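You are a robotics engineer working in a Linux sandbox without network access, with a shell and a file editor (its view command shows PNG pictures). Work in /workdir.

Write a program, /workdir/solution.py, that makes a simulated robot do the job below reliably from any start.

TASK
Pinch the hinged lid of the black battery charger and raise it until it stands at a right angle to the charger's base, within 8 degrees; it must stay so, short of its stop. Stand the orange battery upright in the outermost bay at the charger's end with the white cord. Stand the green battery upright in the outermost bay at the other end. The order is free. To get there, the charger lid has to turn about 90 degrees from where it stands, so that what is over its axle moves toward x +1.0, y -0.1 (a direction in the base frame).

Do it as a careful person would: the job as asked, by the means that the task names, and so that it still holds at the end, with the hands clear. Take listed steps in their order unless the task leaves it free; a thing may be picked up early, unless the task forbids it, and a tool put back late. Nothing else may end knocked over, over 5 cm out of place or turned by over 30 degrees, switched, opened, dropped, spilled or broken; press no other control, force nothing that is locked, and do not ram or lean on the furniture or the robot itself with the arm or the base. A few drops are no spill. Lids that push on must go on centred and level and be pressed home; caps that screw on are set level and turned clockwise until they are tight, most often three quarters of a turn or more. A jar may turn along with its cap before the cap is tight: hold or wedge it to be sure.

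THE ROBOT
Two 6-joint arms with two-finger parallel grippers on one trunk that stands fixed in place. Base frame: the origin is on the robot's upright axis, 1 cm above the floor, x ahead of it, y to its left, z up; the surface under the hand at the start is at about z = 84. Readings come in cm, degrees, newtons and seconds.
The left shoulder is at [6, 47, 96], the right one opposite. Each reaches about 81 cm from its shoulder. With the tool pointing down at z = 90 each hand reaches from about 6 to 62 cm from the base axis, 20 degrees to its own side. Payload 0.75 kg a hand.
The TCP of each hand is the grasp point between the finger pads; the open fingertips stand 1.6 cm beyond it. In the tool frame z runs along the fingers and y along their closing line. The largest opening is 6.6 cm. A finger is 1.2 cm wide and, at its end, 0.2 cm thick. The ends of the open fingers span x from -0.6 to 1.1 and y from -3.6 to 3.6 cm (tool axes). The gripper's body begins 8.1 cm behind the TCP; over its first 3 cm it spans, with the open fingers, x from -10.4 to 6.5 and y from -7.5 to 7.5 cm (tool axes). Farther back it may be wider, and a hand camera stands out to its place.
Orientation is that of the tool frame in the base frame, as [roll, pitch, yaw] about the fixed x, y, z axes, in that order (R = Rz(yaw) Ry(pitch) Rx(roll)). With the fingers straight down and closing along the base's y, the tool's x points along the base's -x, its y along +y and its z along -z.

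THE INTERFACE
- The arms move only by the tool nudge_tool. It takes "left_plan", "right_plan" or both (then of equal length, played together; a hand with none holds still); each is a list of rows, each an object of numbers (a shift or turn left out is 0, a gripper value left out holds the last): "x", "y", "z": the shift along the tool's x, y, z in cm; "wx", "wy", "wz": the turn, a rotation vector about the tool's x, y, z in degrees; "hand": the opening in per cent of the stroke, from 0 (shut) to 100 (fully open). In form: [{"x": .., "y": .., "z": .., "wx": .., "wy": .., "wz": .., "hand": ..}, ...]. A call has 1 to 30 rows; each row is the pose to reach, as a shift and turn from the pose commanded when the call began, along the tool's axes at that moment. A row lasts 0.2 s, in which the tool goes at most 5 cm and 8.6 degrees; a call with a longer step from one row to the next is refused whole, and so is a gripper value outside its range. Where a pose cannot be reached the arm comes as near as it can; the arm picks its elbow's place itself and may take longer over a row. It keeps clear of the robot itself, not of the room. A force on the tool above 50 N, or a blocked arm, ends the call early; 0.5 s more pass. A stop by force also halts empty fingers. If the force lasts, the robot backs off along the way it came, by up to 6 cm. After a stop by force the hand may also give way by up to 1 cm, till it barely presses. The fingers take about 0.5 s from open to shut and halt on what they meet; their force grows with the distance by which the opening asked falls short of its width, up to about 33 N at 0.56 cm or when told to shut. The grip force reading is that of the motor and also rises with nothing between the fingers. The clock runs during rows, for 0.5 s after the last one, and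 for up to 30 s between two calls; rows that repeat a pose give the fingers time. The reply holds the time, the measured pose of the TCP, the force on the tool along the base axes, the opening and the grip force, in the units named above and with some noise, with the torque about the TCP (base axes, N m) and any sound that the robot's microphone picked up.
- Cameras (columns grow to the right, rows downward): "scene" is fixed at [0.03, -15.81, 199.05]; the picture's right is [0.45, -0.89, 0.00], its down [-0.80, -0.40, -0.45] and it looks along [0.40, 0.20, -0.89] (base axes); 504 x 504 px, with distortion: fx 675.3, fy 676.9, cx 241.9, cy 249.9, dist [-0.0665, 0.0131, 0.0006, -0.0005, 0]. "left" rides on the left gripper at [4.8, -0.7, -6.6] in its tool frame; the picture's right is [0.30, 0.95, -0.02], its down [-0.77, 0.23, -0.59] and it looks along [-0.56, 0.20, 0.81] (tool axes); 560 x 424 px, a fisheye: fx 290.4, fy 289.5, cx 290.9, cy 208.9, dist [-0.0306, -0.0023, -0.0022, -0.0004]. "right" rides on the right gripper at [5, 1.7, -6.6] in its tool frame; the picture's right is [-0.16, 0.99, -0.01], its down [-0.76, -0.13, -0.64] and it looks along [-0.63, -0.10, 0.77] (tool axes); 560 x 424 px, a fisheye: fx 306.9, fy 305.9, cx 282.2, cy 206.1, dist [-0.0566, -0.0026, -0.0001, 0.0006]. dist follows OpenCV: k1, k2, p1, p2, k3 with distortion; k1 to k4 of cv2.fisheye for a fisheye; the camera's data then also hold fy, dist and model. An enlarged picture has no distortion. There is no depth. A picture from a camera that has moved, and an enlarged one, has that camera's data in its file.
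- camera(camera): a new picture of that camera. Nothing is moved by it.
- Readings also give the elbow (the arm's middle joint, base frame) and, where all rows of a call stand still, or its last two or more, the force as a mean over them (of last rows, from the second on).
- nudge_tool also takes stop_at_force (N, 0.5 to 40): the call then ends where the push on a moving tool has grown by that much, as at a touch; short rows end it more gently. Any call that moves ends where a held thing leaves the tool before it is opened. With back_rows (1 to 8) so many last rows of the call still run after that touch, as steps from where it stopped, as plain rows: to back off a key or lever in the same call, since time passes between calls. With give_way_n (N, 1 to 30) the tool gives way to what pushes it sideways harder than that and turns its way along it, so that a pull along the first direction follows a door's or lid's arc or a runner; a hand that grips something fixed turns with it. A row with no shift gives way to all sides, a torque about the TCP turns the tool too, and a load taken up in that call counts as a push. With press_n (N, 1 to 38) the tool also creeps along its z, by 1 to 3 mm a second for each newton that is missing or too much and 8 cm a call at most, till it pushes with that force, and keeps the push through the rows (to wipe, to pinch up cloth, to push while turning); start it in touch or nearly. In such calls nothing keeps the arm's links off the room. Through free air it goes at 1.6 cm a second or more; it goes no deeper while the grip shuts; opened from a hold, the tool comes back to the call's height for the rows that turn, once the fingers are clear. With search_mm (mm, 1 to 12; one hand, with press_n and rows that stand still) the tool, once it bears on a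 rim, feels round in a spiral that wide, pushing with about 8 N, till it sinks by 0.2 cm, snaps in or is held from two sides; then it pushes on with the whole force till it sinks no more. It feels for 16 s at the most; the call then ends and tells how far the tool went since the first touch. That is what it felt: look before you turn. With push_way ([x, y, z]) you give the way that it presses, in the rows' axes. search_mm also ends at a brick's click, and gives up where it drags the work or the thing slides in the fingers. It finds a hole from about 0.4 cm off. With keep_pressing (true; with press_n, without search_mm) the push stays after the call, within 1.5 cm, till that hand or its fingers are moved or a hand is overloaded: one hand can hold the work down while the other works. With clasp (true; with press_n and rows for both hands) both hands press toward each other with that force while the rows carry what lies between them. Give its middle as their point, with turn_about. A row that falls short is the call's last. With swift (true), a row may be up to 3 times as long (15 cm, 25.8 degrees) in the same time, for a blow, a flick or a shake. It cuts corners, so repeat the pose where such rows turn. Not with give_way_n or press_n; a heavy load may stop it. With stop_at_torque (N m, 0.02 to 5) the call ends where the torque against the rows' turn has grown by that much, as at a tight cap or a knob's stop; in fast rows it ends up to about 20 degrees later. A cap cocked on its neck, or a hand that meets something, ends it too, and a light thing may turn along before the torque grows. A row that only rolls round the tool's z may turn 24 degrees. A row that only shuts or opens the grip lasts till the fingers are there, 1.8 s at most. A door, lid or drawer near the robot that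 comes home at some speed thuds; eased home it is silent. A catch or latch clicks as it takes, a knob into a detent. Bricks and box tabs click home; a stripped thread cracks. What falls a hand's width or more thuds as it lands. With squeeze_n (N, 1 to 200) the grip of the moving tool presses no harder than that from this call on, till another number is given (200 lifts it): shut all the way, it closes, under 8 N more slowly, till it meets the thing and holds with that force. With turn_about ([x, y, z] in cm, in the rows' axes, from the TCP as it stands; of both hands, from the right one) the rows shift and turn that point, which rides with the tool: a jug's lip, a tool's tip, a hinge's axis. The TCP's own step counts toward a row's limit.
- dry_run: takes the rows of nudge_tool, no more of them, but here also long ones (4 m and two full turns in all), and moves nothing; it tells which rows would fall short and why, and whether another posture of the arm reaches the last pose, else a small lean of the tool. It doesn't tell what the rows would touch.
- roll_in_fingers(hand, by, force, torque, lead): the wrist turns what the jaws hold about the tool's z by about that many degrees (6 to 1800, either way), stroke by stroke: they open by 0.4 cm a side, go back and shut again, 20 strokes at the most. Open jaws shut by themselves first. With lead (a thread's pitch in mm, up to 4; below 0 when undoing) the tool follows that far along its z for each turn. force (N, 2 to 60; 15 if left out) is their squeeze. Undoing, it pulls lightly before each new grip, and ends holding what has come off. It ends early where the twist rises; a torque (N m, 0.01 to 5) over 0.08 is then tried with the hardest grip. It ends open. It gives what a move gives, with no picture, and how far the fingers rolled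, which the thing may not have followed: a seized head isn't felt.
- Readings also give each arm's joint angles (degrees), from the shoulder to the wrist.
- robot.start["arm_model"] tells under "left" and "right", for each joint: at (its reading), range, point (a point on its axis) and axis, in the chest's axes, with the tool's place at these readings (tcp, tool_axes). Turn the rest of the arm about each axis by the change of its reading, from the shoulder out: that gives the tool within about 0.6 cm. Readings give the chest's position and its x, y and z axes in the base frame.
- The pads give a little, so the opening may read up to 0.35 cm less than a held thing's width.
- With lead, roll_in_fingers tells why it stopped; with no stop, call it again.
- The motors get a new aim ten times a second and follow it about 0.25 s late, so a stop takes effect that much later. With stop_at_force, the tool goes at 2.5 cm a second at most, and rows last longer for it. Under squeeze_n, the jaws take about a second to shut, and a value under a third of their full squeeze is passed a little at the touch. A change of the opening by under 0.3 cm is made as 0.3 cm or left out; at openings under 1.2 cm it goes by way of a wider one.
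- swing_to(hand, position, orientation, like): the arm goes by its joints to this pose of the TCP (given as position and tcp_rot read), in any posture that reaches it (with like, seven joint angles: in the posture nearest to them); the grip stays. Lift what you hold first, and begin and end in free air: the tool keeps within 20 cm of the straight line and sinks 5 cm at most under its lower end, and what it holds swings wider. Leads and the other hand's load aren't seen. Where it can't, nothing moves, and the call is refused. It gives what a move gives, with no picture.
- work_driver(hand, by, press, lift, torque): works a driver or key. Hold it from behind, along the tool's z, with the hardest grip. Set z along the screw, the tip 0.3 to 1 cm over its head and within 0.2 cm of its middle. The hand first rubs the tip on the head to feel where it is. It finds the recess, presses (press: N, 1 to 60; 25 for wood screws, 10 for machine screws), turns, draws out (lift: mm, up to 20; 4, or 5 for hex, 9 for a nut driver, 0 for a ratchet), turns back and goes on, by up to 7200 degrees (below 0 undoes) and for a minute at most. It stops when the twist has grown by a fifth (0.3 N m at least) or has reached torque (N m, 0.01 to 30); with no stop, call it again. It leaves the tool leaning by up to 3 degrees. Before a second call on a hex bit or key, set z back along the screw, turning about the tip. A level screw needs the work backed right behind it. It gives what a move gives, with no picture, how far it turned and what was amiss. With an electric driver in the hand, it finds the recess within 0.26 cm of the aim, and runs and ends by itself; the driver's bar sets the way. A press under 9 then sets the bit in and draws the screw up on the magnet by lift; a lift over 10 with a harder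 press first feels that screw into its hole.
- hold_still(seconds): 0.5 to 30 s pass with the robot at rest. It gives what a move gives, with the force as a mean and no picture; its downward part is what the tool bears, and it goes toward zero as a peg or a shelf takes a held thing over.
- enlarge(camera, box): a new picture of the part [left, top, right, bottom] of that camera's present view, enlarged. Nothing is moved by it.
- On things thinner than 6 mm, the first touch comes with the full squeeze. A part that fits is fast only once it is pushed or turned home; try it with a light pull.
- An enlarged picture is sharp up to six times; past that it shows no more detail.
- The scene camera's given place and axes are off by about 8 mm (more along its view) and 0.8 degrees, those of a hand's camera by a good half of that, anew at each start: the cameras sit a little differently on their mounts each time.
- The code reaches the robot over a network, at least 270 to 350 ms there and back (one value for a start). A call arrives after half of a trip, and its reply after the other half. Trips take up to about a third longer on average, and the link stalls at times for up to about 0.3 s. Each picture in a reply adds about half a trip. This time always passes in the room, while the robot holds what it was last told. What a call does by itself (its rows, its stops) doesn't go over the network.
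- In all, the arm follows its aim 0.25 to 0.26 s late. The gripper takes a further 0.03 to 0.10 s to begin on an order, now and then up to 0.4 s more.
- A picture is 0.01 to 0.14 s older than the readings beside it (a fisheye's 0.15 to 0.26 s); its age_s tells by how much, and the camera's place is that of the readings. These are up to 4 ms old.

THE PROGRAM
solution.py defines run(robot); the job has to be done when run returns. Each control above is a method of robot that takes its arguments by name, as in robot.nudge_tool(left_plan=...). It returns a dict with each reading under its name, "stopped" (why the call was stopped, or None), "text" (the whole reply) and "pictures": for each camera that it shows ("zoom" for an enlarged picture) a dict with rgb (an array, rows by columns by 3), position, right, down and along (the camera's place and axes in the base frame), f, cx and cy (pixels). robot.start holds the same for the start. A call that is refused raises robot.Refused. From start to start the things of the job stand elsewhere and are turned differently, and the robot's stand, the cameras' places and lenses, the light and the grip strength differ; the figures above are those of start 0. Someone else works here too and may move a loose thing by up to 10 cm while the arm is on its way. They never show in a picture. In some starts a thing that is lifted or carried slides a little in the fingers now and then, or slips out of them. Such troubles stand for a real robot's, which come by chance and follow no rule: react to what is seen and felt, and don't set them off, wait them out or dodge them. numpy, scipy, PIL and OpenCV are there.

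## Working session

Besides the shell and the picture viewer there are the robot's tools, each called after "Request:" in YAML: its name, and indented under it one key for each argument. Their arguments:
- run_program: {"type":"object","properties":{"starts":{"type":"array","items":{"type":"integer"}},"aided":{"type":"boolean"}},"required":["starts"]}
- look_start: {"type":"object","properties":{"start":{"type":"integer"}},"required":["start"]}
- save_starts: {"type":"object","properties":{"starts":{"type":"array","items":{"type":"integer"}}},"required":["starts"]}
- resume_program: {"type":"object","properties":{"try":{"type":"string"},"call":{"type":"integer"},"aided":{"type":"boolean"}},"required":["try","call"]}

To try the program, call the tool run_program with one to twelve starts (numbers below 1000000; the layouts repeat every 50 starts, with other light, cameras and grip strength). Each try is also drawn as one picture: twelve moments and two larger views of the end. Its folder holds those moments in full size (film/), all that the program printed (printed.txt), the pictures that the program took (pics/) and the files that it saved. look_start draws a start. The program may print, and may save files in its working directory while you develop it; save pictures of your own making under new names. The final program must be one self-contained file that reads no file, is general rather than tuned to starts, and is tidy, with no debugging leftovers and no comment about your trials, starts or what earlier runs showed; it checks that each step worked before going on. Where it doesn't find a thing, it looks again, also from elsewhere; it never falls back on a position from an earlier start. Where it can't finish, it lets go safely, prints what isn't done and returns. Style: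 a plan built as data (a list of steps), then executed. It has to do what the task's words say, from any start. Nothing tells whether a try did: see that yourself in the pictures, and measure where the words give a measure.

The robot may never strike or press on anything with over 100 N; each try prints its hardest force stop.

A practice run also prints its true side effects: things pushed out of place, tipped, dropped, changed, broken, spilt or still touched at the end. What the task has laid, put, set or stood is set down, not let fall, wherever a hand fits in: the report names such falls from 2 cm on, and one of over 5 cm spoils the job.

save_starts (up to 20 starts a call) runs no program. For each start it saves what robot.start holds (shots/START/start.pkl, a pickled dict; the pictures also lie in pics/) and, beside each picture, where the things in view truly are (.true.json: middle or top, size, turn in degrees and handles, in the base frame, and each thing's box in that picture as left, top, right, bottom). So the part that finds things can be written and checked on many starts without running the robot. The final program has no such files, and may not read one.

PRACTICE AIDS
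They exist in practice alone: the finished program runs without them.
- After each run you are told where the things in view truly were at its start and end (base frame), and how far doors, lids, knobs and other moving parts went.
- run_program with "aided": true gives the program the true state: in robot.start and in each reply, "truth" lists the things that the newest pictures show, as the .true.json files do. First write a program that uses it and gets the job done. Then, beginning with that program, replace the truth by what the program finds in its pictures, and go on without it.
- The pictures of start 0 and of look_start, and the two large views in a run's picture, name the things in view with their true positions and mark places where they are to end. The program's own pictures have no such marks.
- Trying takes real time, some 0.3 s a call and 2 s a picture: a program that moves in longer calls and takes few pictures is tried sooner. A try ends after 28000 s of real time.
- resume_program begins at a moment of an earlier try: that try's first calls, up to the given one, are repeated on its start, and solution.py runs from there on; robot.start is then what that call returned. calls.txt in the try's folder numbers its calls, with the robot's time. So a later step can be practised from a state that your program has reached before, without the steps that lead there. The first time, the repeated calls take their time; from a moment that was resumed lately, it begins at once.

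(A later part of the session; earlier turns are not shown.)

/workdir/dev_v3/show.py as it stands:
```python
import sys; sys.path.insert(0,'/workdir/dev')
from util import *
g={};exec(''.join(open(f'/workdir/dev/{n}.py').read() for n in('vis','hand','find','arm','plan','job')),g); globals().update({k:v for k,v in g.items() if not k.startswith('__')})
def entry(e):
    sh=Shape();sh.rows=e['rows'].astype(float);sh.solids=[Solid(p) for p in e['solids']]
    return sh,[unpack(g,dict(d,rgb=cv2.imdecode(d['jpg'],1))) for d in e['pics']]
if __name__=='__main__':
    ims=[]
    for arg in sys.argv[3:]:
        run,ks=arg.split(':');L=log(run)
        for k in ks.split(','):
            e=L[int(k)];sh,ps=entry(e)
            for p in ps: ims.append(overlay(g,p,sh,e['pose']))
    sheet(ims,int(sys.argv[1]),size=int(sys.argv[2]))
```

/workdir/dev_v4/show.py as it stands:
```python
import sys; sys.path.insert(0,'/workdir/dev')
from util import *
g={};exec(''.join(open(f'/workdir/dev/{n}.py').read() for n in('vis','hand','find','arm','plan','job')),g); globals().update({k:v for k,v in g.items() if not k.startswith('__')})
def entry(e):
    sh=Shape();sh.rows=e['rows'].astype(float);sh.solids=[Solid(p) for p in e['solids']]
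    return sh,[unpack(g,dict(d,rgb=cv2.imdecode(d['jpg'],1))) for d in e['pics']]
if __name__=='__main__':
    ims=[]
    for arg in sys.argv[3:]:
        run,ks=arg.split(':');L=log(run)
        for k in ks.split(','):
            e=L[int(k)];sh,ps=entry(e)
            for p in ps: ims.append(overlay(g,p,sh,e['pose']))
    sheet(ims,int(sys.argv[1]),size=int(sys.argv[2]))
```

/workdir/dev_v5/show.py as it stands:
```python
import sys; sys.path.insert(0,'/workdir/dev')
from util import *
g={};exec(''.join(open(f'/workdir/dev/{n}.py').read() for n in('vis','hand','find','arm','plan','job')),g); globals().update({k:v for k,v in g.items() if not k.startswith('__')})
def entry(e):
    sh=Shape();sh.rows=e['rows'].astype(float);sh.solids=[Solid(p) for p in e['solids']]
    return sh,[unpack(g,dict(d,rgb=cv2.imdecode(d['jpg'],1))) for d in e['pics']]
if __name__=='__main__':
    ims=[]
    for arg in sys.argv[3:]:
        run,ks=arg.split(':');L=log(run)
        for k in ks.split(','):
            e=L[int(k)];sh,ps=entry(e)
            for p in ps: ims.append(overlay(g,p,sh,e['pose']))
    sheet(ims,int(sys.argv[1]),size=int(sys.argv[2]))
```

Request:
run_program:
  starts: [48,98,148,548,161812,31410,888814,999909,4213]

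```text
start 48: the program ran to its end; ended at 362 s after 197 calls; force stops 0; side effects: none; picture: runs/024_start48/film.png
truly, at the start (base frame, cm): charger lid middle [53.2, 8.8, 91.6], turned to -0.0 degrees (shut 0.0, open 100.0); rechargeable battery middle [35.0, 13.6, 86.9], turned 141.0 degrees; first charger bay top [51.8, 12.3, 85.6], turned -84.0 degrees; rechargeable battery middle [35.3, -11.2, 86.9], turned -14.0 degrees; fourth charger bay top [52.6, 5.1, 85.6], turned -84.0 degrees; battery charger middle [52.2, 8.7, 87.8], turned -84.0 degrees; battery charger cord middle [55.6, 4.8, 88.4]; battery charger plug middle [56.6, -1.2, 86.4], turned -103.0 degrees
truly, at the end (base frame, cm): charger lid middle [56.3, 9.0, 94.4], turned to 88.7 degrees (shut 0.0, open 100.0); rechargeable battery middle [52.3, 12.3, 88.1], turned 172.0 degrees; first charger bay top [52.3, 12.2, 85.6], turned -85.0 degrees; rechargeable battery middle [52.9, 5.1, 88.1], turned 8.0 degrees; fourth charger bay top [52.9, 5.1, 85.6], turned -85.0 degrees; first charger contact middle [55.3, 12.5, 95.3], slid to -0.0 (shut 0.0, open 0.4); second charger contact middle [55.5, 10.1, 95.3], slid to -0.0 (shut 0.0, open 0.4); third charger contact middle [55.7, 7.7, 95.3], slid to -0.0 (shut 0.0, open 0.4); battery charger middle [52.6, 8.7, 87.8], turned -85.0 degrees; fourth charger contact middle [55.9, 5.3, 95.3], slid to -0.0 (shut 0.0, open 0.4); battery charger cord middle [55.8, 4.4, 87.2]
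truly, parts that move: charger lid turns from 0 (shut) to 100 (open) degrees: -0 at the start, -0 to 88.8 on the way, 88.7 at the end; torch crank turns from 0 (shut) to 360 (open) degrees: 0 at the start, 0 to 0 on the way, 0 at the end; soap flaker crank turns from 0 (shut) to 360 (open) degrees: 0 at the start, 0 to 0 on the way, 0 at the end; torch switch slides from 0 (shut) to 8 (open) mm: 0 at the start, 0 to 0 on the way, 0 at the end; first charger contact slides from 0 (shut) to 4 (open) mm: -0 at the start, -0 to -0 on the way, -0 at the end; third charger contact slides from 0 (shut) to 4 (open) mm: -0 at the start, -0 to -0 on the way, -0 at the end; flake drawer slides from 0 (shut) to 80 (open) mm: 0 at the start, 0 to 0 on the way, 0 at the end; fourth charger contact slides from 0 (shut) to 4 (open) mm: -0 at the start, -0 to -0 on the way, -0 at the end
lid 88.5 wall 633

start 98: the program ran to its end; ended at 408 s after 233 calls; force stops 0; side effects: none; picture: runs/024_start98/film.png
truly, at the start (base frame, cm): charger lid middle [53.2, 8.8, 91.6], turned to -0.0 degrees (shut 0.0, open 100.0); rechargeable battery middle [35.0, 13.6, 86.9], turned 141.0 degrees; first charger bay top [51.8, 12.3, 85.6], turned -84.0 degrees; rechargeable battery middle [35.3, -11.2, 86.9], turned -14.0 degrees; fourth charger bay top [52.6, 5.1, 85.6], turned -84.0 degrees; water pitcher middle [57.5, 88.9, 92.9], turned -118.0 degrees; battery charger plug middle [56.0, -1.1, 86.5], turned -107.0 degrees; battery charger cord middle [55.1, 5.1, 88.1]; battery charger middle [52.2, 8.7, 87.8], turned -84.0 degrees; scrubbing brush middle [61.5, 75.6, 86.3], turned -77.0 degrees
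truly, at the end (base frame, cm): charger lid middle [56.1, 9.2, 94.4], turned to 91.3 degrees (shut 0.0, open 100.0); rechargeable battery middle [51.9, 12.2, 88.1], turned 173.0 degrees; first charger bay top [51.9, 12.3, 85.6], turned -83.0 degrees; rechargeable battery middle [52.7, 5.2, 88.1], turned 14.0 degrees; fourth charger bay top [52.8, 5.1, 85.6], turned -83.0 degrees; first charger contact middle [55.0, 12.7, 95.3], slid to -0.0 (shut 0.0, open 0.4); second charger contact middle [55.3, 10.3, 95.3], slid to -0.0 (shut 0.0, open 0.4); third charger contact middle [55.6, 7.9, 95.3], slid to -0.0 (shut 0.0, open 0.4); battery charger middle [52.3, 8.7, 87.8], turned -83.0 degrees; fourth charger contact middle [55.8, 5.5, 95.3], slid to -0.0 (shut 0.0, open 0.4); battery charger cord middle [55.6, 4.7, 87.2]
truly, parts that move: charger lid turns from 0 (shut) to 100 (open) degrees: -0 at the start, -0 to 91.4 on the way, 91.3 at the end; torch crank turns from 0 (shut) to 360 (open) degrees: 0 at the start, 0 to 0 on the way, 0 at the end; soap flaker crank turns from 0 (shut) to 360 (open) degrees: 0 at the start, 0 to 0 on the way, 0 at the end; torch switch slides from 0 (shut) to 8 (open) mm: 0 at the start, 0 to 0 on the way, 0 at the end; second charger contact slides from 0 (shut) to 4 (open) mm: -0 at the start, -0 to -0 on the way, -0 at the end; grater drum turns from 0 (shut) to 360 (open) degrees: 0 at the start, 0 to 0 on the way, 0 at the end; flake drawer slides from 0 (shut) to 80 (open) mm: 0 at the start, 0 to 0 on the way, 0 at the end; first charger contact slides from 0 (shut) to 4 (open) mm: -0 at the start, -0 to -0 on the way, -0 at the end
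lid 90.6 wall 730

start 148: the program ran to its end; ended at 389 s after 204 calls; force stops 0; side effects: none; picture: runs/024_start148/film.png
truly, at the start (base frame, cm): charger lid middle [53.2, 8.8, 91.6], turned to -0.0 degrees (shut 0.0, open 100.0); rechargeable battery middle [35.0, 13.6, 86.9], turned 141.0 degrees; first charger bay top [51.8, 12.3, 85.6], turned -84.0 degrees; rechargeable battery middle [35.3, -11.2, 86.9], turned -14.0 degrees; fourth charger bay top [52.6, 5.1, 85.6], turned -84.0 degrees; battery charger middle [52.2, 8.7, 87.8], turned -84.0 degrees; battery charger cord middle [55.7, 4.8, 88.5]; battery charger plug middle [56.7, -1.2, 86.4], turned -102.0 degrees
truly, at the end (base frame, cm): charger lid middle [56.2, 9.2, 94.4], turned to 90.3 degrees (shut 0.0, open 100.0); rechargeable battery middle [52.2, 12.5, 88.1], turned 173.0 degrees; first charger bay top [52.2, 12.4, 85.6], turned -85.0 degrees; rechargeable battery middle [52.9, 5.3, 88.1], turned 5.0 degrees; fourth charger bay top [52.8, 5.3, 85.6], turned -85.0 degrees; first charger contact middle [55.2, 12.7, 95.3], slid to -0.0 (shut 0.0, open 0.4); second charger contact middle [55.4, 10.3, 95.3], slid to -0.0 (shut 0.0, open 0.4); third charger contact middle [55.6, 7.9, 95.3], slid to -0.0 (shut 0.0, open 0.4); battery charger middle [52.5, 8.9, 87.8], turned -85.0 degrees; fourth charger contact middle [55.8, 5.5, 95.3], slid to -0.0 (shut 0.0, open 0.4); battery charger cord middle [56.1, 4.8, 88.6]
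truly, parts that move: charger lid turns from 0 (shut) to 100 (open) degrees: -0 at the start, -0 to 90.3 on the way, 90.3 at the end; torch crank turns from 0 (shut) to 360 (open) degrees: 0 at the start, 0 to 0 on the way, 0 at the end; soap flaker crank turns from 0 (shut) to 360 (open) degrees: 0 at the start, 0 to 0 on the way, 0 at the end; torch switch slides from 0 (shut) to 8 (open) mm: 0 at the start, 0 to 0 on the way, 0 at the end; grater drum turns from 0 (shut) to 360 (open) degrees: 0 at the start, 0 to 0 on the way, 0 at the end; flake drawer slides from 0 (shut) to 80 (open) mm: 0 at the start, 0 to 0 on the way, 0 at the end; stain spray trigger turns from 0 (shut) to 18 (open) degrees: -0 at the start, -0 to -0 on the way, -0 at the end; first charger contact slides from 0 (shut) to 4 (open) mm: -0 at the start, -0 to -0 on the way, -0 at the end
lid 90.2 wall 622

start 548: the program ran to its end; ended at 388 s after 213 calls; force stops 0; side effects: none; picture: runs/024_start548/film.png
truly, at the start (base frame, cm): charger lid middle [53.2, 8.8, 91.6], turned to -0.0 degrees (shut 0.0, open 100.0); rechargeable battery middle [35.0, 13.6, 86.9], turned 141.0 degrees; first charger bay top [51.8, 12.3, 85.6], turned -84.0 degrees; rechargeable battery middle [35.3, -11.2, 86.9], turned -14.0 degrees; fourth charger bay top [52.6, 5.1, 85.6], turned -84.0 degrees; battery charger middle [52.2, 8.7, 87.8], turned -84.0 degrees; battery charger cord middle [55.8, 4.7, 88.5]; battery charger plug middle [57.4, -0.9, 86.4], turned -91.0 degrees
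truly, at the end (base frame, cm): charger lid middle [56.0, 9.3, 94.4], turned to 90.5 degrees (shut 0.0, open 100.0); rechargeable battery middle [51.8, 12.6, 88.1], turned 174.0 degrees; first charger bay top [51.9, 12.5, 85.6], turned -84.0 degrees; rechargeable battery middle [52.7, 5.4, 88.1], turned 9.0 degrees; fourth charger bay top [52.7, 5.3, 85.6], turned -84.0 degrees; first charger contact middle [54.9, 12.8, 95.3], slid to -0.0 (shut 0.0, open 0.4); second charger contact middle [55.2, 10.4, 95.3], slid to -0.0 (shut 0.0, open 0.4); third charger contact middle [55.4, 8.1, 95.3], slid to -0.0 (shut 0.0, open 0.4); battery charger middle [52.3, 8.9, 87.8], turned -84.0 degrees; fourth charger contact middle [55.7, 5.7, 95.3], slid to -0.0 (shut 0.0, open 0.4); battery charger cord middle [56.1, 4.8, 88.5]
truly, parts that move: charger lid turns from 0 (shut) to 100 (open) degrees: -0 at the start, -0 to 90.6 on the way, 90.5 at the end; torch crank turns from 0 (shut) to 360 (open) degrees: 0 at the start, 0 to 0 on the way, 0 at the end; soap flaker crank turns from 0 (shut) to 360 (open) degrees: 0 at the start, 0 to 0 on the way, 0 at the end; torch switch slides from 0 (shut) to 8 (open) mm: 0 at the start, 0 to 0 on the way, 0 at the end; flake drawer slides from 0 (shut) to 80 (open) mm: 0 at the start, 0 to 0 on the way, 0 at the end; stain spray trigger turns from 0 (shut) to 18 (open) degrees: -0 at the start, -0 to -0 on the way, -0 at the end; first charger contact slides from 0 (shut) to 4 (open) mm: -0 at the start, -0 to -0 on the way, -0 at the end; fourth charger contact slides from 0 (shut) to 4 (open) mm: -0 at the start, -0 to -0 on the way, -0 at the end
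lid 90.3 wall 628

start 161812: the program ran to its end; ended at 676 s after 388 calls; force stops 0; side effects: none; picture: runs/024_start161812/film.png
truly, at the start (base frame, cm): charger lid middle [45.3, 3.1, 91.5], turned to -0.0 degrees (shut 0.0, open 100.0); rechargeable battery middle [38.8, 13.6, 86.8], turned 122.0 degrees; first charger bay top [44.4, 6.7, 85.5], turned -91.0 degrees; rechargeable battery middle [26.5, -14.1, 86.8], turned 74.0 degrees; fourth charger bay top [44.2, -0.5, 85.5], turned -91.0 degrees; battery charger middle [44.3, 3.1, 87.7], turned -91.0 degrees; battery charger cord middle [47.3, -1.6, 87.5]; battery charger plug middle [50.0, -7.0, 86.4], turned -92.0 degrees; torch crank middle [58.3, -4.8, 90.7], turned to 0.0 degrees (shut 0.0, open 360.0); torch switch middle [60.6, -10.4, 89.1], slid to 0.0 (shut 0.0, open 0.8); dynamo torch middle [60.5, -7.5, 86.8], turned -88.0 degrees; soap flaker crank middle [58.8, -35.2, 94.1], turned to 0.0 degrees (shut 0.0, open 360.0); linen napkin middle [64.6, 15.6, 84.4], its own corners [[51.0, 27.6, 84.3], [52.8, 2.1, 84.3], [78.1, 4.0, 84.3], [76.2, 29.0, 84.3]], 98% lying open
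truly, at the end (base frame, cm): charger lid middle [48.0, 2.3, 94.2], turned to 90.2 degrees (shut 0.0, open 100.0); rechargeable battery middle [43.9, 5.4, 88.0], turned 122.0 degrees; first charger bay top [43.8, 5.3, 85.5], turned -82.0 degrees; rechargeable battery middle [44.7, -1.8, 88.0], turned 65.0 degrees; fourth charger bay top [44.8, -1.8, 85.5], turned -82.0 degrees; soap flaker crank middle [58.8, -35.2, 94.1], turned to 0.0 degrees (shut 0.0, open 360.0); first charger contact middle [46.8, 5.7, 95.2], slid to -0.0 (shut 0.0, open 0.4); second charger contact middle [47.2, 3.3, 95.2], slid to -0.0 (shut 0.0, open 0.4); third charger contact middle [47.5, 1.0, 95.2], slid to -0.0 (shut 0.0, open 0.4); fourth charger contact middle [47.8, -1.4, 95.2], slid to -0.0 (shut 0.0, open 0.4); battery charger plug middle [51.0, -7.7, 86.4], turned -88.0 degrees; battery charger middle [44.3, 1.7, 87.7], turned -82.0 degrees; battery charger cord middle [47.9, -2.4, 87.6]; torch switch middle [60.6, -10.4, 89.1], slid to 0.0 (shut 0.0, open 0.8); flake drawer middle [66.5, -35.4, 87.0], slid to 0.0 (shut 0.0, open 8.0); torch crank middle [58.3, -4.8, 90.7], turned to 0.0 degrees (shut 0.0, open 360.0)
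truly, parts that move: charger lid turns from 0 (shut) to 100 (open) degrees: -0 at the start, -0 to 90.3 on the way, 90.2 at the end; torch crank turns from 0 (shut) to 360 (open) degrees: 0 at the start, 0 to 0 on the way, 0 at the end; torch switch slides from 0 (shut) to 8 (open) mm: 0 at the start, 0 to 0 on the way, 0 at the end; soap flaker crank turns from 0 (shut) to 360 (open) degrees: 0 at the start, 0 to 0 on the way, 0 at the end; flake drawer slides from 0 (shut) to 80 (open) mm: 0 at the start, 0 to 0 on the way, 0 at the end; fourth charger contact slides from 0 (shut) to 4 (open) mm: -0 at the start, -0 to -0 on the way, -0 at the end; third charger contact slides from 0 (shut) to 4 (open) mm: -0 at the start, -0 to -0 on the way, -0 at the end; second charger contact slides from 0 (shut) to 4 (open) mm: -0 at the start, -0 to -0 on the way, -0 at the end
Trouble: the orange battery is not where it was
Trouble: the fingers missed the orange battery
lid 90.1 wall 988

start 31410: the program ran to its end; ended at 620 s after 326 calls; force stops 0; side effects: none; picture: runs/024_start31410/film.png
truly, at the start (base frame, cm): charger lid middle [47.1, 1.7, 92.6], turned to -0.0 degrees (shut 0.0, open 100.0); rechargeable battery middle [45.8, 10.1, 87.9], turned 106.0 degrees; first charger bay top [46.4, 5.4, 86.6], turned -94.0 degrees; rechargeable battery middle [30.7, -20.9, 87.9], turned 5.0 degrees; fourth charger bay top [45.9, -1.8, 86.6], turned -94.0 degrees; battery charger plug middle [49.7, -8.4, 87.5], turned -106.0 degrees; battery charger middle [46.2, 1.8, 88.8], turned -94.0 degrees; battery charger cord middle [48.7, -2.5, 89.0]; torch crank middle [59.1, -8.9, 91.9], turned to 0.0 degrees (shut 0.0, open 360.0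); soap flaker crank middle [58.9, -37.1, 95.2], turned to 0.0 degrees (shut 0.0, open 360.0); torch switch middle [63.0, -13.4, 90.2], slid to 0.0 (shut 0.0, open 0.8); dynamo torch middle [62.0, -10.8, 87.9], turned -69.0 degrees
truly, at the end (base frame, cm): charger lid middle [50.0, 1.5, 95.4], turned to 88.0 degrees (shut 0.0, open 100.0); rechargeable battery middle [46.9, 5.5, 89.1], turned 130.0 degrees; first charger bay top [46.8, 5.5, 86.6], turned -97.0 degrees; rechargeable battery middle [45.9, -1.6, 89.1], turned 31.0 degrees; fourth charger bay top [46.0, -1.6, 86.6], turned -97.0 degrees; soap flaker crank middle [58.9, -37.1, 95.2], turned to 0.0 degrees (shut 0.0, open 360.0); first charger contact middle [49.7, 5.2, 96.3], slid to -0.0 (shut 0.0, open 0.4); battery charger plug middle [51.0, -9.3, 87.5], turned -103.0 degrees; second charger contact middle [49.4, 2.8, 96.3], slid to -0.0 (shut 0.0, open 0.4); fourth charger contact middle [48.8, -2.0, 96.3], slid to -0.0 (shut 0.0, open 0.4); third charger contact middle [49.1, 0.4, 96.3], slid to -0.0 (shut 0.0, open 0.4); battery charger cord middle [48.8, -3.2, 88.2]; battery charger middle [46.4, 2.0, 88.8], turned -97.0 degrees; torch crank middle [59.1, -8.9, 91.9], turned to 0.0 degrees (shut 0.0, open 360.0); torch switch middle [63.0, -13.4, 90.2], slid to 0.0 (shut 0.0, open 0.8); flake drawer middle [66.7, -37.7, 88.1], slid to 0.0 (shut 0.0, open 8.0)
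truly, parts that move: charger lid turns from 0 (shut) to 100 (open) degrees: -0 at the start, -0 to 88.1 on the way, 88 at the end; torch crank turns from 0 (shut) to 360 (open) degrees: 0 at the start, 0 to 0 on the way, 0 at the end; soap flaker crank turns from 0 (shut) to 360 (open) degrees: 0 at the start, 0 to 0 on the way, 0 at the end; torch switch slides from 0 (shut) to 8 (open) mm: 0 at the start, 0 to 0 on the way, 0 at the end; flake drawer slides from 0 (shut) to 80 (open) mm: 0 at the start, 0 to 0 on the way, 0 at the end; stain spray trigger turns from 0 (shut) to 18 (open) degrees: -0 at the start, -0 to -0 on the way, -0 at the end; first charger contact slides from 0 (shut) to 4 (open) mm: -0 at the start, -0 to -0 on the way, -0 at the end; fourth charger contact slides from 0 (shut) to 4 (open) mm: -0 at the start, -0 to -0 on the way, -0 at the end
Trouble: dropped
lid 87.9 wall 919

start 888814: the program ran to its end; ended at 537 s after 272 calls; force stops 0; side effects: none; picture: runs/024_start888814/film.png
truly, at the start (base frame, cm): charger lid middle [44.7, 4.3, 92.9], turned to -0.0 degrees (shut 0.0, open 100.0); rechargeable battery middle [41.2, 13.2, 88.2], turned -159.0 degrees; first charger bay top [43.9, 8.0, 86.9], turned -93.0 degrees; rechargeable battery middle [39.3, -20.2, 88.2], turned -14.0 degrees; fourth charger bay top [43.6, 0.8, 86.9], turned -93.0 degrees; battery charger cord middle [46.6, -0.4, 88.9]; battery charger middle [43.7, 4.4, 89.1], turned -93.0 degrees; battery charger plug middle [49.1, -5.9, 87.8], turned -93.0 degrees; torch crank middle [58.0, -4.3, 92.1], turned to 0.0 degrees (shut 0.0, open 360.0); torch switch middle [61.0, -9.4, 90.5], slid to 0.0 (shut 0.0, open 0.8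); dynamo torch middle [60.5, -6.6, 88.2], turned -79.0 degrees; soap flaker crank middle [57.2, -34.3, 95.5], turned to 0.0 degrees (shut 0.0, open 360.0)
truly, at the end (base frame, cm): charger lid middle [47.7, 4.3, 95.6], turned to 90.2 degrees (shut 0.0, open 100.0); rechargeable battery middle [44.2, 8.2, 89.4], turned -175.0 degrees; first charger bay top [44.2, 8.2, 86.9], turned -94.0 degrees; rechargeable battery middle [43.7, 1.0, 89.4], turned 36.0 degrees; fourth charger bay top [43.7, 1.0, 86.9], turned -94.0 degrees; soap flaker crank middle [57.2, -34.3, 95.5], turned to 0.0 degrees (shut 0.0, open 360.0); first charger contact middle [47.2, 8.0, 96.6], slid to -0.0 (shut 0.0, open 0.4); second charger contact middle [47.1, 5.6, 96.6], slid to -0.0 (shut 0.0, open 0.4); third charger contact middle [46.9, 3.2, 96.6], slid to -0.0 (shut 0.0, open 0.4); battery charger middle [44.0, 4.6, 89.1], turned -94.0 degrees; battery charger plug middle [49.2, -5.9, 87.8], turned -95.0 degrees; fourth charger contact middle [46.8, 0.8, 96.6], slid to -0.0 (shut 0.0, open 0.4); grater drum middle [65.9, -34.8, 99.2], turned to 0.0 degrees (shut 0.0, open 360.0); battery charger cord middle [46.8, -0.3, 89.0]; flake drawer middle [65.0, -34.7, 88.4], slid to 0.0 (shut 0.0, open 8.0); torch switch middle [61.0, -9.4, 90.5], slid to 0.0 (shut 0.0, open 0.8)
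truly, parts that move: charger lid turns from 0 (shut) to 100 (open) degrees: -0 at the start, -0 to 90.3 on the way, 90.2 at the end; torch crank turns from 0 (shut) to 360 (open) degrees: 0 at the start, 0 to 0 on the way, 0 at the end; torch switch slides from 0 (shut) to 8 (open) mm: 0 at the start, 0 to 0 on the way, 0 at the end; soap flaker crank turns from 0 (shut) to 360 (open) degrees: 0 at the start, 0 to 0 on the way, 0 at the end; grater drum turns from 0 (shut) to 360 (open) degrees: 0 at the start, 0 to 0 on the way, 0 at the end; flake drawer slides from 0 (shut) to 80 (open) mm: 0 at the start, 0 to 0 on the way, 0 at the end; stain spray trigger turns from 0 (shut) to 18 (open) degrees: -0 at the start, -0 to -0 on the way, -0 at the end; fourth charger contact slides from 0 (shut) to 4 (open) mm: -0 at the start, -0 to -0 on the way, -0 at the end
Trouble: the green battery is not where it was
lid 90.7 wall 781

start 999909: the program ran to its end; ended at 724 s after 352 calls; force stops 0; side effects: none; picture: runs/024_start999909/film.png
truly, at the start (base frame, cm): charger lid middle [47.8, 7.2, 92.3], turned to -0.0 degrees (shut 0.0, open 100.0); rechargeable battery middle [44.0, 25.0, 87.6], turned -55.0 degrees; rechargeable battery middle [33.8, -8.0, 87.6], turned 147.0 degrees; fourth charger bay top [46.4, 3.7, 86.3], turned -96.0 degrees; battery charger middle [46.8, 7.3, 88.5], turned -96.0 degrees; battery charger cord middle [49.4, 2.3, 88.4]; battery charger plug middle [51.5, -3.3, 87.3], turned -97.0 degrees; torch switch middle [62.8, -8.4, 89.9], slid to 0.0 (shut 0.0, open 0.8); torch crank middle [64.7, -2.7, 91.6], turned to 0.0 degrees (shut 0.0, open 360.0); soap flaker crank middle [57.7, -32.2, 94.9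], turned to 0.0 degrees (shut 0.0, open 360.0); dynamo torch middle [64.5, -6.1, 87.6], turned -129.0 degrees; linen napkin middle [68.1, 17.9, 85.2], its own corners [[55.7, 31.0, 85.2], [55.2, 5.5, 85.2], [80.6, 5.1, 85.2], [80.9, 30.2, 85.2]], 98% lying open
truly, at the end (base frame, cm): charger lid middle [50.5, 6.9, 95.1], turned to 88.0 degrees (shut 0.0, open 100.0); rechargeable battery middle [47.3, 10.9, 88.8], turned 2.0 degrees; first charger bay top [47.4, 11.0, 86.3], turned -98.0 degrees; rechargeable battery middle [46.5, 3.8, 88.8], turned 173.0 degrees; fourth charger bay top [46.4, 3.9, 86.3], turned -98.0 degrees; soap flaker crank middle [57.7, -32.2, 94.9], turned to 0.0 degrees (shut 0.0, open 360.0); first charger contact middle [50.2, 10.6, 96.0], slid to -0.0 (shut 0.0, open 0.4); second charger contact middle [49.9, 8.2, 96.0], slid to -0.0 (shut 0.0, open 0.4); third charger contact middle [49.6, 5.9, 96.0], slid to -0.0 (shut 0.0, open 0.4); battery charger middle [46.9, 7.4, 88.5], turned -98.0 degrees; fourth charger contact middle [49.2, 3.5, 96.0], slid to -0.0 (shut 0.0, open 0.4); battery charger cord middle [49.4, 2.3, 88.4]; battery charger plug middle [51.5, -3.3, 87.3], turned -97.0 degrees; flake drawer middle [65.4, -33.1, 87.8], slid to 0.0 (shut 0.0, open 8.0)
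truly, parts that move: charger lid turns from 0 (shut) to 100 (open) degrees: -0 at the start, -0 to 88.7 on the way, 88 at the end; torch switch slides from 0 (shut) to 8 (open) mm: 0 at the start, 0 to 0 on the way, 0 at the end; torch crank turns from 0 (shut) to 360 (open) degrees: 0 at the start, 0 to 0 on the way, 0 at the end; soap flaker crank turns from 0 (shut) to 360 (open) degrees: 0 at the start, 0 to 0 on the way, 0 at the end; flake drawer slides from 0 (shut) to 80 (open) mm: 0 at the start, 0 to 0 on the way, 0 at the end; stain spray trigger turns from 0 (shut) to 18 (open) degrees: -0 at the start, -0 to -0 on the way, -0 at the end; fourth charger contact slides from 0 (shut) to 4 (open) mm: -0 at the start, -0 to -0 on the way, -0 at the end; first charger contact slides from 0 (shut) to 4 (open) mm: -0 at the start, -0 to -0 on the way, -0 at the end
Trouble: dropped
Trouble: the two cameras disagree on the green battery
lid 87.4 wall 1028

start 4213: the program ran to its end; ended at 1066 s after 582 calls; force stops 1, the hardest at 62 N; side effects: none; picture: runs/024_start4213/film.png
truly, at the start (base frame, cm): charger lid middle [51.0, 3.4, 91.9], turned to -0.0 degrees (shut 0.0, open 100.0); rechargeable battery middle [40.3, 13.1, 87.2], turned -67.0 degrees; first charger bay top [50.4, 7.1, 85.9], turned -95.0 degrees; rechargeable battery middle [45.3, -15.5, 87.2], turned 119.0 degrees; fourth charger bay top [49.8, -0.1, 85.9], turned -95.0 degrees; battery charger middle [50.1, 3.5, 88.1], turned -95.0 degrees; battery charger cord middle [52.7, -1.4, 88.0]; battery charger plug middle [55.0, -7.0, 86.8], turned -96.0 degrees; torch crank middle [62.7, -7.3, 91.2], turned to 0.0 degrees (shut 0.0, open 360.0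); torch switch middle [64.5, -13.0, 89.5], slid to 0.0 (shut 0.0, open 0.8); dynamo torch middle [64.6, -10.1, 87.2], turned -93.0 degrees
truly, at the end (base frame, cm): charger lid middle [53.6, 2.9, 94.7], turned to 89.8 degrees (shut 0.0, open 100.0); rechargeable battery middle [51.8, 6.0, 88.4], turned -123.0 degrees; first charger bay top [50.2, 6.9, 85.9], turned -95.0 degrees; rechargeable battery middle [49.6, -0.4, 88.4], turned 123.0 degrees; fourth charger bay top [49.5, -0.3, 85.9], turned -95.0 degrees; soap flaker crank middle [61.9, -35.8, 94.5], turned to 0.0 degrees (shut 0.0, open 360.0); first charger contact middle [53.2, 6.6, 95.6], slid to -0.0 (shut 0.0, open 0.4); second charger contact middle [53.0, 4.2, 95.6], slid to -0.0 (shut 0.0, open 0.4); third charger contact middle [52.8, 1.8, 95.6], slid to -0.0 (shut 0.0, open 0.4); battery charger plug middle [54.9, -7.0, 86.8], turned -94.0 degrees; fourth charger contact middle [52.5, -0.6, 95.6], slid to -0.0 (shut 0.0, open 0.4); battery charger middle [49.9, 3.3, 88.1], turned -95.0 degrees; battery charger cord middle [52.5, -1.6, 87.9]
truly, parts that move: charger lid turns from 0 (shut) to 100 (open) degrees: -0 at the start, -0 to 89.9 on the way, 89.8 at the end; torch crank turns from 0 (shut) to 360 (open) degrees: 0 at the start, 0 to 0 on the way, 0 at the end; torch switch slides from 0 (shut) to 8 (open) mm: 0 at the start, 0 to 0 on the way, 0 at the end; soap flaker crank turns from 0 (shut) to 360 (open) degrees: 0 at the start, 0 to 0 on the way, 0 at the end; flake drawer slides from 0 (shut) to 80 (open) mm: 0 at the start, 0 to 0 on the way, 0 at the end; fourth charger contact slides from 0 (shut) to 4 (open) mm: -0 at the start, -0 to -0 on the way, -0 at the end; stain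 spray trigger turns from 0 (shut) to 18 (open) degrees: -0 at the start, -0 to -0 on the way, -0 at the end; first charger contact slides from 0 (shut) to 4 (open) mm: -0 at the start, -0 to -0 on the way, -0 at the end
Trouble: the green battery is not where it was
Trouble: the green battery is not where it was
Trouble: the green battery is not where it was
Trouble: the green battery is not where it was
Trouble: the green battery is not where it was
Trouble: the green battery is not where it was
Trouble: the green battery is not where it was
Trouble: the green battery is not where it was
Not done: stand the green battery in the outer bay at the other end
lid 89.8 wall 1402
```

```bash
cd /workdir && grep -n "FAULT" runs/024_start4213/trace.txt; awk '/deck_green/{f=1} f' runs/024_start4213/trace.txt | grep -v "sight\|fit_charger\|survey \[\|batteries_in" | cut -c1-170 | head -70; grep -i "stop" runs/024_start4213/calls.txt | head
```

```text
39:FAULT ('lid', 60)
250:FAULT ('deck_green', 0, 0)
FAULT ('deck_green', 0, 0)
  creep 0.7 3 -1.3,1.4,10.1 -1.2,1.1,9.7 -0.1,-0.0,6.4
   fit#157 fit_battery [ 0.    0.44 -0.26] [1.4 4.8 0. ] sup 0.44
   fit#158 fit_battery [-0.43  0.73 -0.58] [-7.2 -7.5  0. ] sup 0.47
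 MEASURE t 553.4 green h 0.43 miss [ 3.68 -4.17] mm tilt 5.6 held [0.84 0.33 0.76] [-0.58  0.04 -0.81] 0.0
  creep 0.7 10 1.2,-0.3,10.0 1.2,-0.4,10.0 0.6,0.8,11.8 0.6,0.8,11.8 -0.0,1.9,12.6 -0.3,0.4,10.5 0.4,-0.3,8.0 0.1,-0.0,7.8 -0.1,0.2,7.9 -0.2,0.1,6.9
   fit#161 fit_battery [-0.04  0.3  -0.52] [-0.5  1.8  0. ] sup 0.48
   fit#162 fit_battery [-0.02  0.27  0.29] [-3.1 -8.1 -0. ] sup 0.50
 MEASURE t 573.9 green h 0.02 miss [-0.48 -2.24] mm tilt 1.7 held [1.34 0.49 1.04] [-0.59  0.07 -0.8 ] 0.0
  creep 0.7 17 0.4,-0.0,10.1 0.4,-0.2,8.2 0.0,0.2,8.0 -1.1,1.0,7.0 -1.2,1.5,7.2 -0.3,0.7,4.9 -0.3,0.7,4.9 -0.3,0.7,4.9 0.6,-0.7,1.8 0.6,-0.7,1.8 0.6,-0.7,1.8 0.6,-0.7,1.8
   fit#165 fit_battery [ 0.05  0.21 -0.26] [1.6 1.8 0. ] sup 0.47
   fit#166 fit_battery [-0.02  0.25 -0.59] [ -9.5 -21.5  -0. ] sup 0.48
 MEASURE t 603.1 green h 0.14 miss [ 1.16 -2.82] mm tilt 2.4 held [1.59 0.66 1.2 ] [-0.62  0.07 -0.78] 0.0
  creep 0.7 18 -0.2,0.5,9.4 0.6,-0.7,6.8 0.4,-0.6,7.0 0.4,-0.6,7.0 0.4,-0.5,7.0 0.3,-0.3,7.3 0.3,-0.3,7.3 0.5,-0.2,7.4 0.5,-0.2,7.4 0.4,-0.1,7.5 -0.3,1.1,8.2 -0.9,1.7,8.7
   fit#169 fit_battery [ 0.04  0.12 -0.35] [ 1.8  0.4 -0. ] sup 0.40
   fit#170 fit_battery [-0.06  0.18 -0.64] [-10.2 -24.5  -0. ] sup 0.43
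 MEASURE t 633.8 green h 0.01 miss [-0.5  -2.46] mm tilt 1.5 held [1.85 0.74 1.45] [-0.65  0.05 -0.76] 0.0
  creep -0.35 27 -0.6,-2.6,0.2 -0.7,-2.4,0.5 -1.0,-1.8,0.9 -0.1,-0.7,0.9 1.1,0.8,1.0 1.1,0.8,1.0 1.1,0.8,1.0 1.4,1.0,0.9 0.1,1.5,2.7 -0.4,0.5,2.7 -0.5,0.5,2.7 -0.5,0.5,2.
   fit#173 fit_battery [ 0.12  0.05 -0.09] [-1.6  1.1  0. ] sup 0.43
   fit#174 fit_battery [ 0.34 -0.04 -0.5 ] [-10.7 -24.   -0. ] sup 0.44
 MEASURE t 672.8 green h -0.53 miss [-0.6  -0.64] mm tilt 1.0 held [1.88 0.86 1.55] [-0.64  0.09 -0.76] 0.0
   fit#177 fit_battery [ 0.01 -0.05 -0.2 ] [-0.5 -0.1 -0. ] sup 0.45
   fit#178 fit_battery [ 0.24 -0.12  0.29] [-19.4 -49.8   0. ] sup 0.56
 MEASURE t 678.7 green h -0.15 miss [-29.15   2.88] mm tilt 53.5 held [1.5  0.97 1.51] [ 0.17 -0.26 -0.95] 0.0
  creep 0.7 60 38.8,-33.0,35.5 38.7,-33.0,36.6 37.9,-32.2,36.4 37.9,-32.2,36.4 38.4,-32.6,33.7 38.4,-32.6,33.7 38.1,-32.4,33.1 37.2,-31.9,35.3 37.3,-31.9,35.3 37.2,-31.9,
   fit#182 fit_battery [-0.56  0.19 -0.17] [ 0.  -1.9  0. ] sup 0.34
   fit#183 fit_battery [ 0.13 -0.11 -0.11] [ 0.   4.8 -0. ] sup 0.35
TROUBLE t 766.2 the green battery is not where it was
SURVEY t 797.1 [50.13  3.01 84.73] yaw -5.7 lid 89.8 orange[ 0.03 -3.63  1.11] [ 0.01 -0.    1.  ] cord -1 [0.42 0.18]
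  cand 0.81 green [-0.71  4.71  3.81] [ 0.84 -0.54  0.  ] tint 0.63
  cand 0.61 green [ 2.83  2.84 -0.25] [0. 0. 1.] tint 0.73
  cand 0.71 green [0.16 4.55 3.05] [0. 0. 1.] tint 0.56
  cand 0.58 green [2.22 2.95 1.1 ] [ 0.82 -0.58  0.  ] tint 0.62
FOUND t 805.7 green [-0.71  4.71  3.81] [ 0.89 -0.46  0.  ]
PLAN left cost 1.34 1.44 False [0.82 0.   0.57] [-11.52  11.07   0.72] [-0.81 -0.58  0.  ]
   fit#196 fit_battery [-1.77  1.67  0.66] [-8.6  0.4  0. ] sup 0.47
   fit#197 fit_battery [-1.31  1.89  1.98] [-8.9  4.7  0. ] sup 0.52
TROUBLE t 817.8 the green battery is not where it was
SURVEY t 833.9 [50.27  3.05 84.68] yaw -6.1 lid 89.8 orange[ 0.04 -3.6   1.1 ] [ 0.   -0.01  1.  ] cord -1 [0.42 0.18]
  cand 0.81 green [-0.69  4.05  3.88] [ 0.83 -0.55  0.  ] tint 0.60
  cand 0.63 green [ 2.98  2.08 -0.28] [0. 0. 1.] tint 0.73
  cand 0.60 green [2.16 2.13 0.87] [ 0.83 -0.55  0.  ] tint 0.45
FOUND t 842.6 green [-0.69  4.05  3.88] [ 0.89 -0.46  0.  ]
PLAN left cost 1.43 1.44 False [0.82 0.   0.57] [-11.53  11.08   0.72] [-0.81 -0.59  0.  ]
   fit#210 fit_battery [-1.63  2.11  0.8 ] [-10.4  -2.9   0. ] sup 0.51
   fit#211 fit_battery [-1.56  2.38  2.23] [-10.5  17.3  -0. ] sup 0.55
TROUBLE t 854.9 the green battery is not where it was
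SURVEY t 871.0 [50.28  3.05 84.66] yaw -6.1 lid 89.6 orange[ 0.03 -3.63  1.11] [ 0.01 -0.    1.  ] cord -1 [0.42 0.18]
  cand 0.80 green [-0.66  4.05  3.89] [ 0.84 -0.55  0.  ] tint 0.60
  cand 0.71 green [0.29 3.99 3.06] [0. 0. 1.] tint 0.58
  cand 0.61 green [ 3.03  2.05 -0.23] [0. 0. 1.] tint 0.72
  cand 0.58 green [2.2  2.12 0.86] [ 0.83 -0.55  0.  ] tint 0.45
FOUND t 879.5 green [-0.66  4.05  3.89] [ 0.89 -0.46  0.  ]
PLAN left cost 1.46 1.44 False [0.82 0.   0.57] [-11.53  11.08   0.72] [-0.81 -0.59  0.  ]
   fit#224 fit_battery [-1.54  2.14  0.86] [-10.4  -2.7   0. ] sup 0.51
   fit#225 fit_battery [-1.37  2.28  1.53] [-10.7   1.5   0. ] sup 0.52
TROUBLE t 891.8 the green battery is not where it was
SURVEY t 907.9 [50.22  2.99 84.68] yaw -6.3 lid 89.8 orange[ 0.03 -3.62  1.11] [ 0.01 -0.    1.  ] cord -1 [0.42 0.18]
  cand 0.81 green [-0.78  4.09  3.85] [ 0.83 -0.56  0.  ] tint 0.61
  cand 0.64 green [ 2.85  2.14 -0.28] [0. 0. 1.] tint 0.71
  cand 0.59 green [2.05 2.2  0.87] [ 0.83 -0.56  0.  ] tint 0.47
FOUND t 916.2 green [-0.78  4.09  3.85] [ 0.89 -0.46  0.  ]
PLAN left cost 1.38 1.44 False [0.82 0.   0.57] [-11.53  11.08   0.72] [-0.81 -0.59  0.  ]
   fit#238 fit_battery [-1.73  2.12  0.73] [-10.6  -2.8   0. ] sup 0.50
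   fit#239 fit_battery [-1.36  2.29  1.54] [-11.   -3.6   0. ] sup 0.53
TROUBLE t 928.6 the green battery is not where it was
SURVEY t 944.8 [50.24  3.   84.62] yaw -6.2 lid 89.7 orange[ 0.04 -3.63  1.11] [ 0.01 -0.01  1.  ] cord -1 [0.42 0.18]
  cand 0.80 green [-0.8   4.13  3.85] [ 0.83 -0.55  0.  ] tint 0.60
  cand 0.64 green [ 2.81  2.19 -0.26] [0. 0. 1.] tint 0.73
  cand 0.59 green [2.01 2.23 0.86] [ 0.83 -0.55  0.  ] tint 0.46
```

```bash
cd /workdir && python3 dev/show.py 3 420 024_start4213:157,196,197,210,211; sed -n 1,12p dev/util.py; grep -n "Trouble\|stopped" runs/024_start4213/calls.txt | head -3; awk '/SURVEY t 797/{f=1} f' runs/024_start4213/trace.txt | cut -c1-150 | head -24
```

```text
import json,pickle,numpy as np,cv2
from PIL import Image
np.set_printoptions(precision=2, suppress=True, linewidth=170)
def load(f):
    d=json.load(open(f[:-4]+'.json')); d={k:(np.array(v) if isinstance(v,list) else v) for k,v in d.items()}
    d['rgb']=np.array(Image.open(f).convert('RGB')); return d
def start(s): return pickle.load(open(f'/workdir/shots/{s}/start.pkl','rb'))
def bright(rgb,g=.65): return (255*(rgb/255)**g).astype(np.uint8)
def dots(im,uv,col=(0,255,255),r=1):
    for u,v in uv: cv2.circle(im,(int(round(u)),int(round(v))),r,col,-1)
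    return im
def sheet(ims,cols,out='/workdir/pics/a.png',size=None,flip=True):
SURVEY t 797.1 [50.13  3.01 84.73] yaw -5.7 lid 89.8 orange[ 0.03 -3.63  1.11] [ 0.01 -0.    1.  ] cord -1 [0.42 0.18]
   fit#190 batteries_in [-0.61 -0.09 -0.72] [-2.9 -1.7  0. ] sup 0.68
   fit#191 batteries_in [-0.07  0.05  0.06] [-3.2 -0.9 -0. ] sup 0.77
  cand 0.81 green [-0.71  4.71  3.81] [ 0.84 -0.54  0.  ] tint 0.63
   fit#192 batteries_in [-0.16  0.25 -0.25] [-4.2  3.6 -0. ] sup 0.51
  cand 0.61 green [ 2.83  2.84 -0.25] [0. 0. 1.] tint 0.73
   fit#193 batteries_in [0.07 0.02 0.05] [-3.4  3.5  0. ] sup 0.51
  cand 0.71 green [0.16 4.55 3.05] [0. 0. 1.] tint 0.56
   fit#194 batteries_in [-0.38 -0.14 -0.32] [-2.3 -0.4  0. ] sup 0.48
   fit#195 batteries_in [-0.3   0.14  0.19] [-0.6 -3.8 -0. ] sup 0.49
  cand 0.58 green [2.22 2.95 1.1 ] [ 0.82 -0.58  0.  ] tint 0.62
FOUND t 805.7 green [-0.71  4.71  3.81] [ 0.89 -0.46  0.  ]
PLAN left cost 1.34 1.44 False [0.82 0.   0.57] [-11.52  11.07   0.72] [-0.81 -0.58  0.  ]
   fit#196 fit_battery [-1.77  1.67  0.66] [-8.6  0.4  0. ] sup 0.47
   fit#197 fit_battery [-1.31  1.89  1.98] [-8.9  4.7  0. ] sup 0.52
TROUBLE t 817.8 the green battery is not where it was
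   fit#198 fit_charger [ 0.28  0.43 -0.21] [-0.   0.2  0.3] sup 0.60
  sight left [-0.26 -0.01  0.22] [ 2.2  0.2 -2.8]
   fit#199 fit_charger [-0.03  0.01  0.  ] [-0.   0.2 -0. ] sup 0.60
  sight right [-0.04 -0.32 -0.12] [ 1.5 -0.4  0.9]
   fit#200 survey [ 0.05 -0.01 -0.1 ] [0.7 0.3 0. ] sup 0.58
   fit#201 survey [-0.03  0.02 -0.19] [-0.5 -1.1  0. ] sup 0.25
   fit#202 survey [-0.06  0.08 -0.08] [-3.3 -0.8  0. ] sup 0.25
   fit#203 survey [0.   0.05 0.03] [-3.7  1.3  0. ] sup 0.41
```

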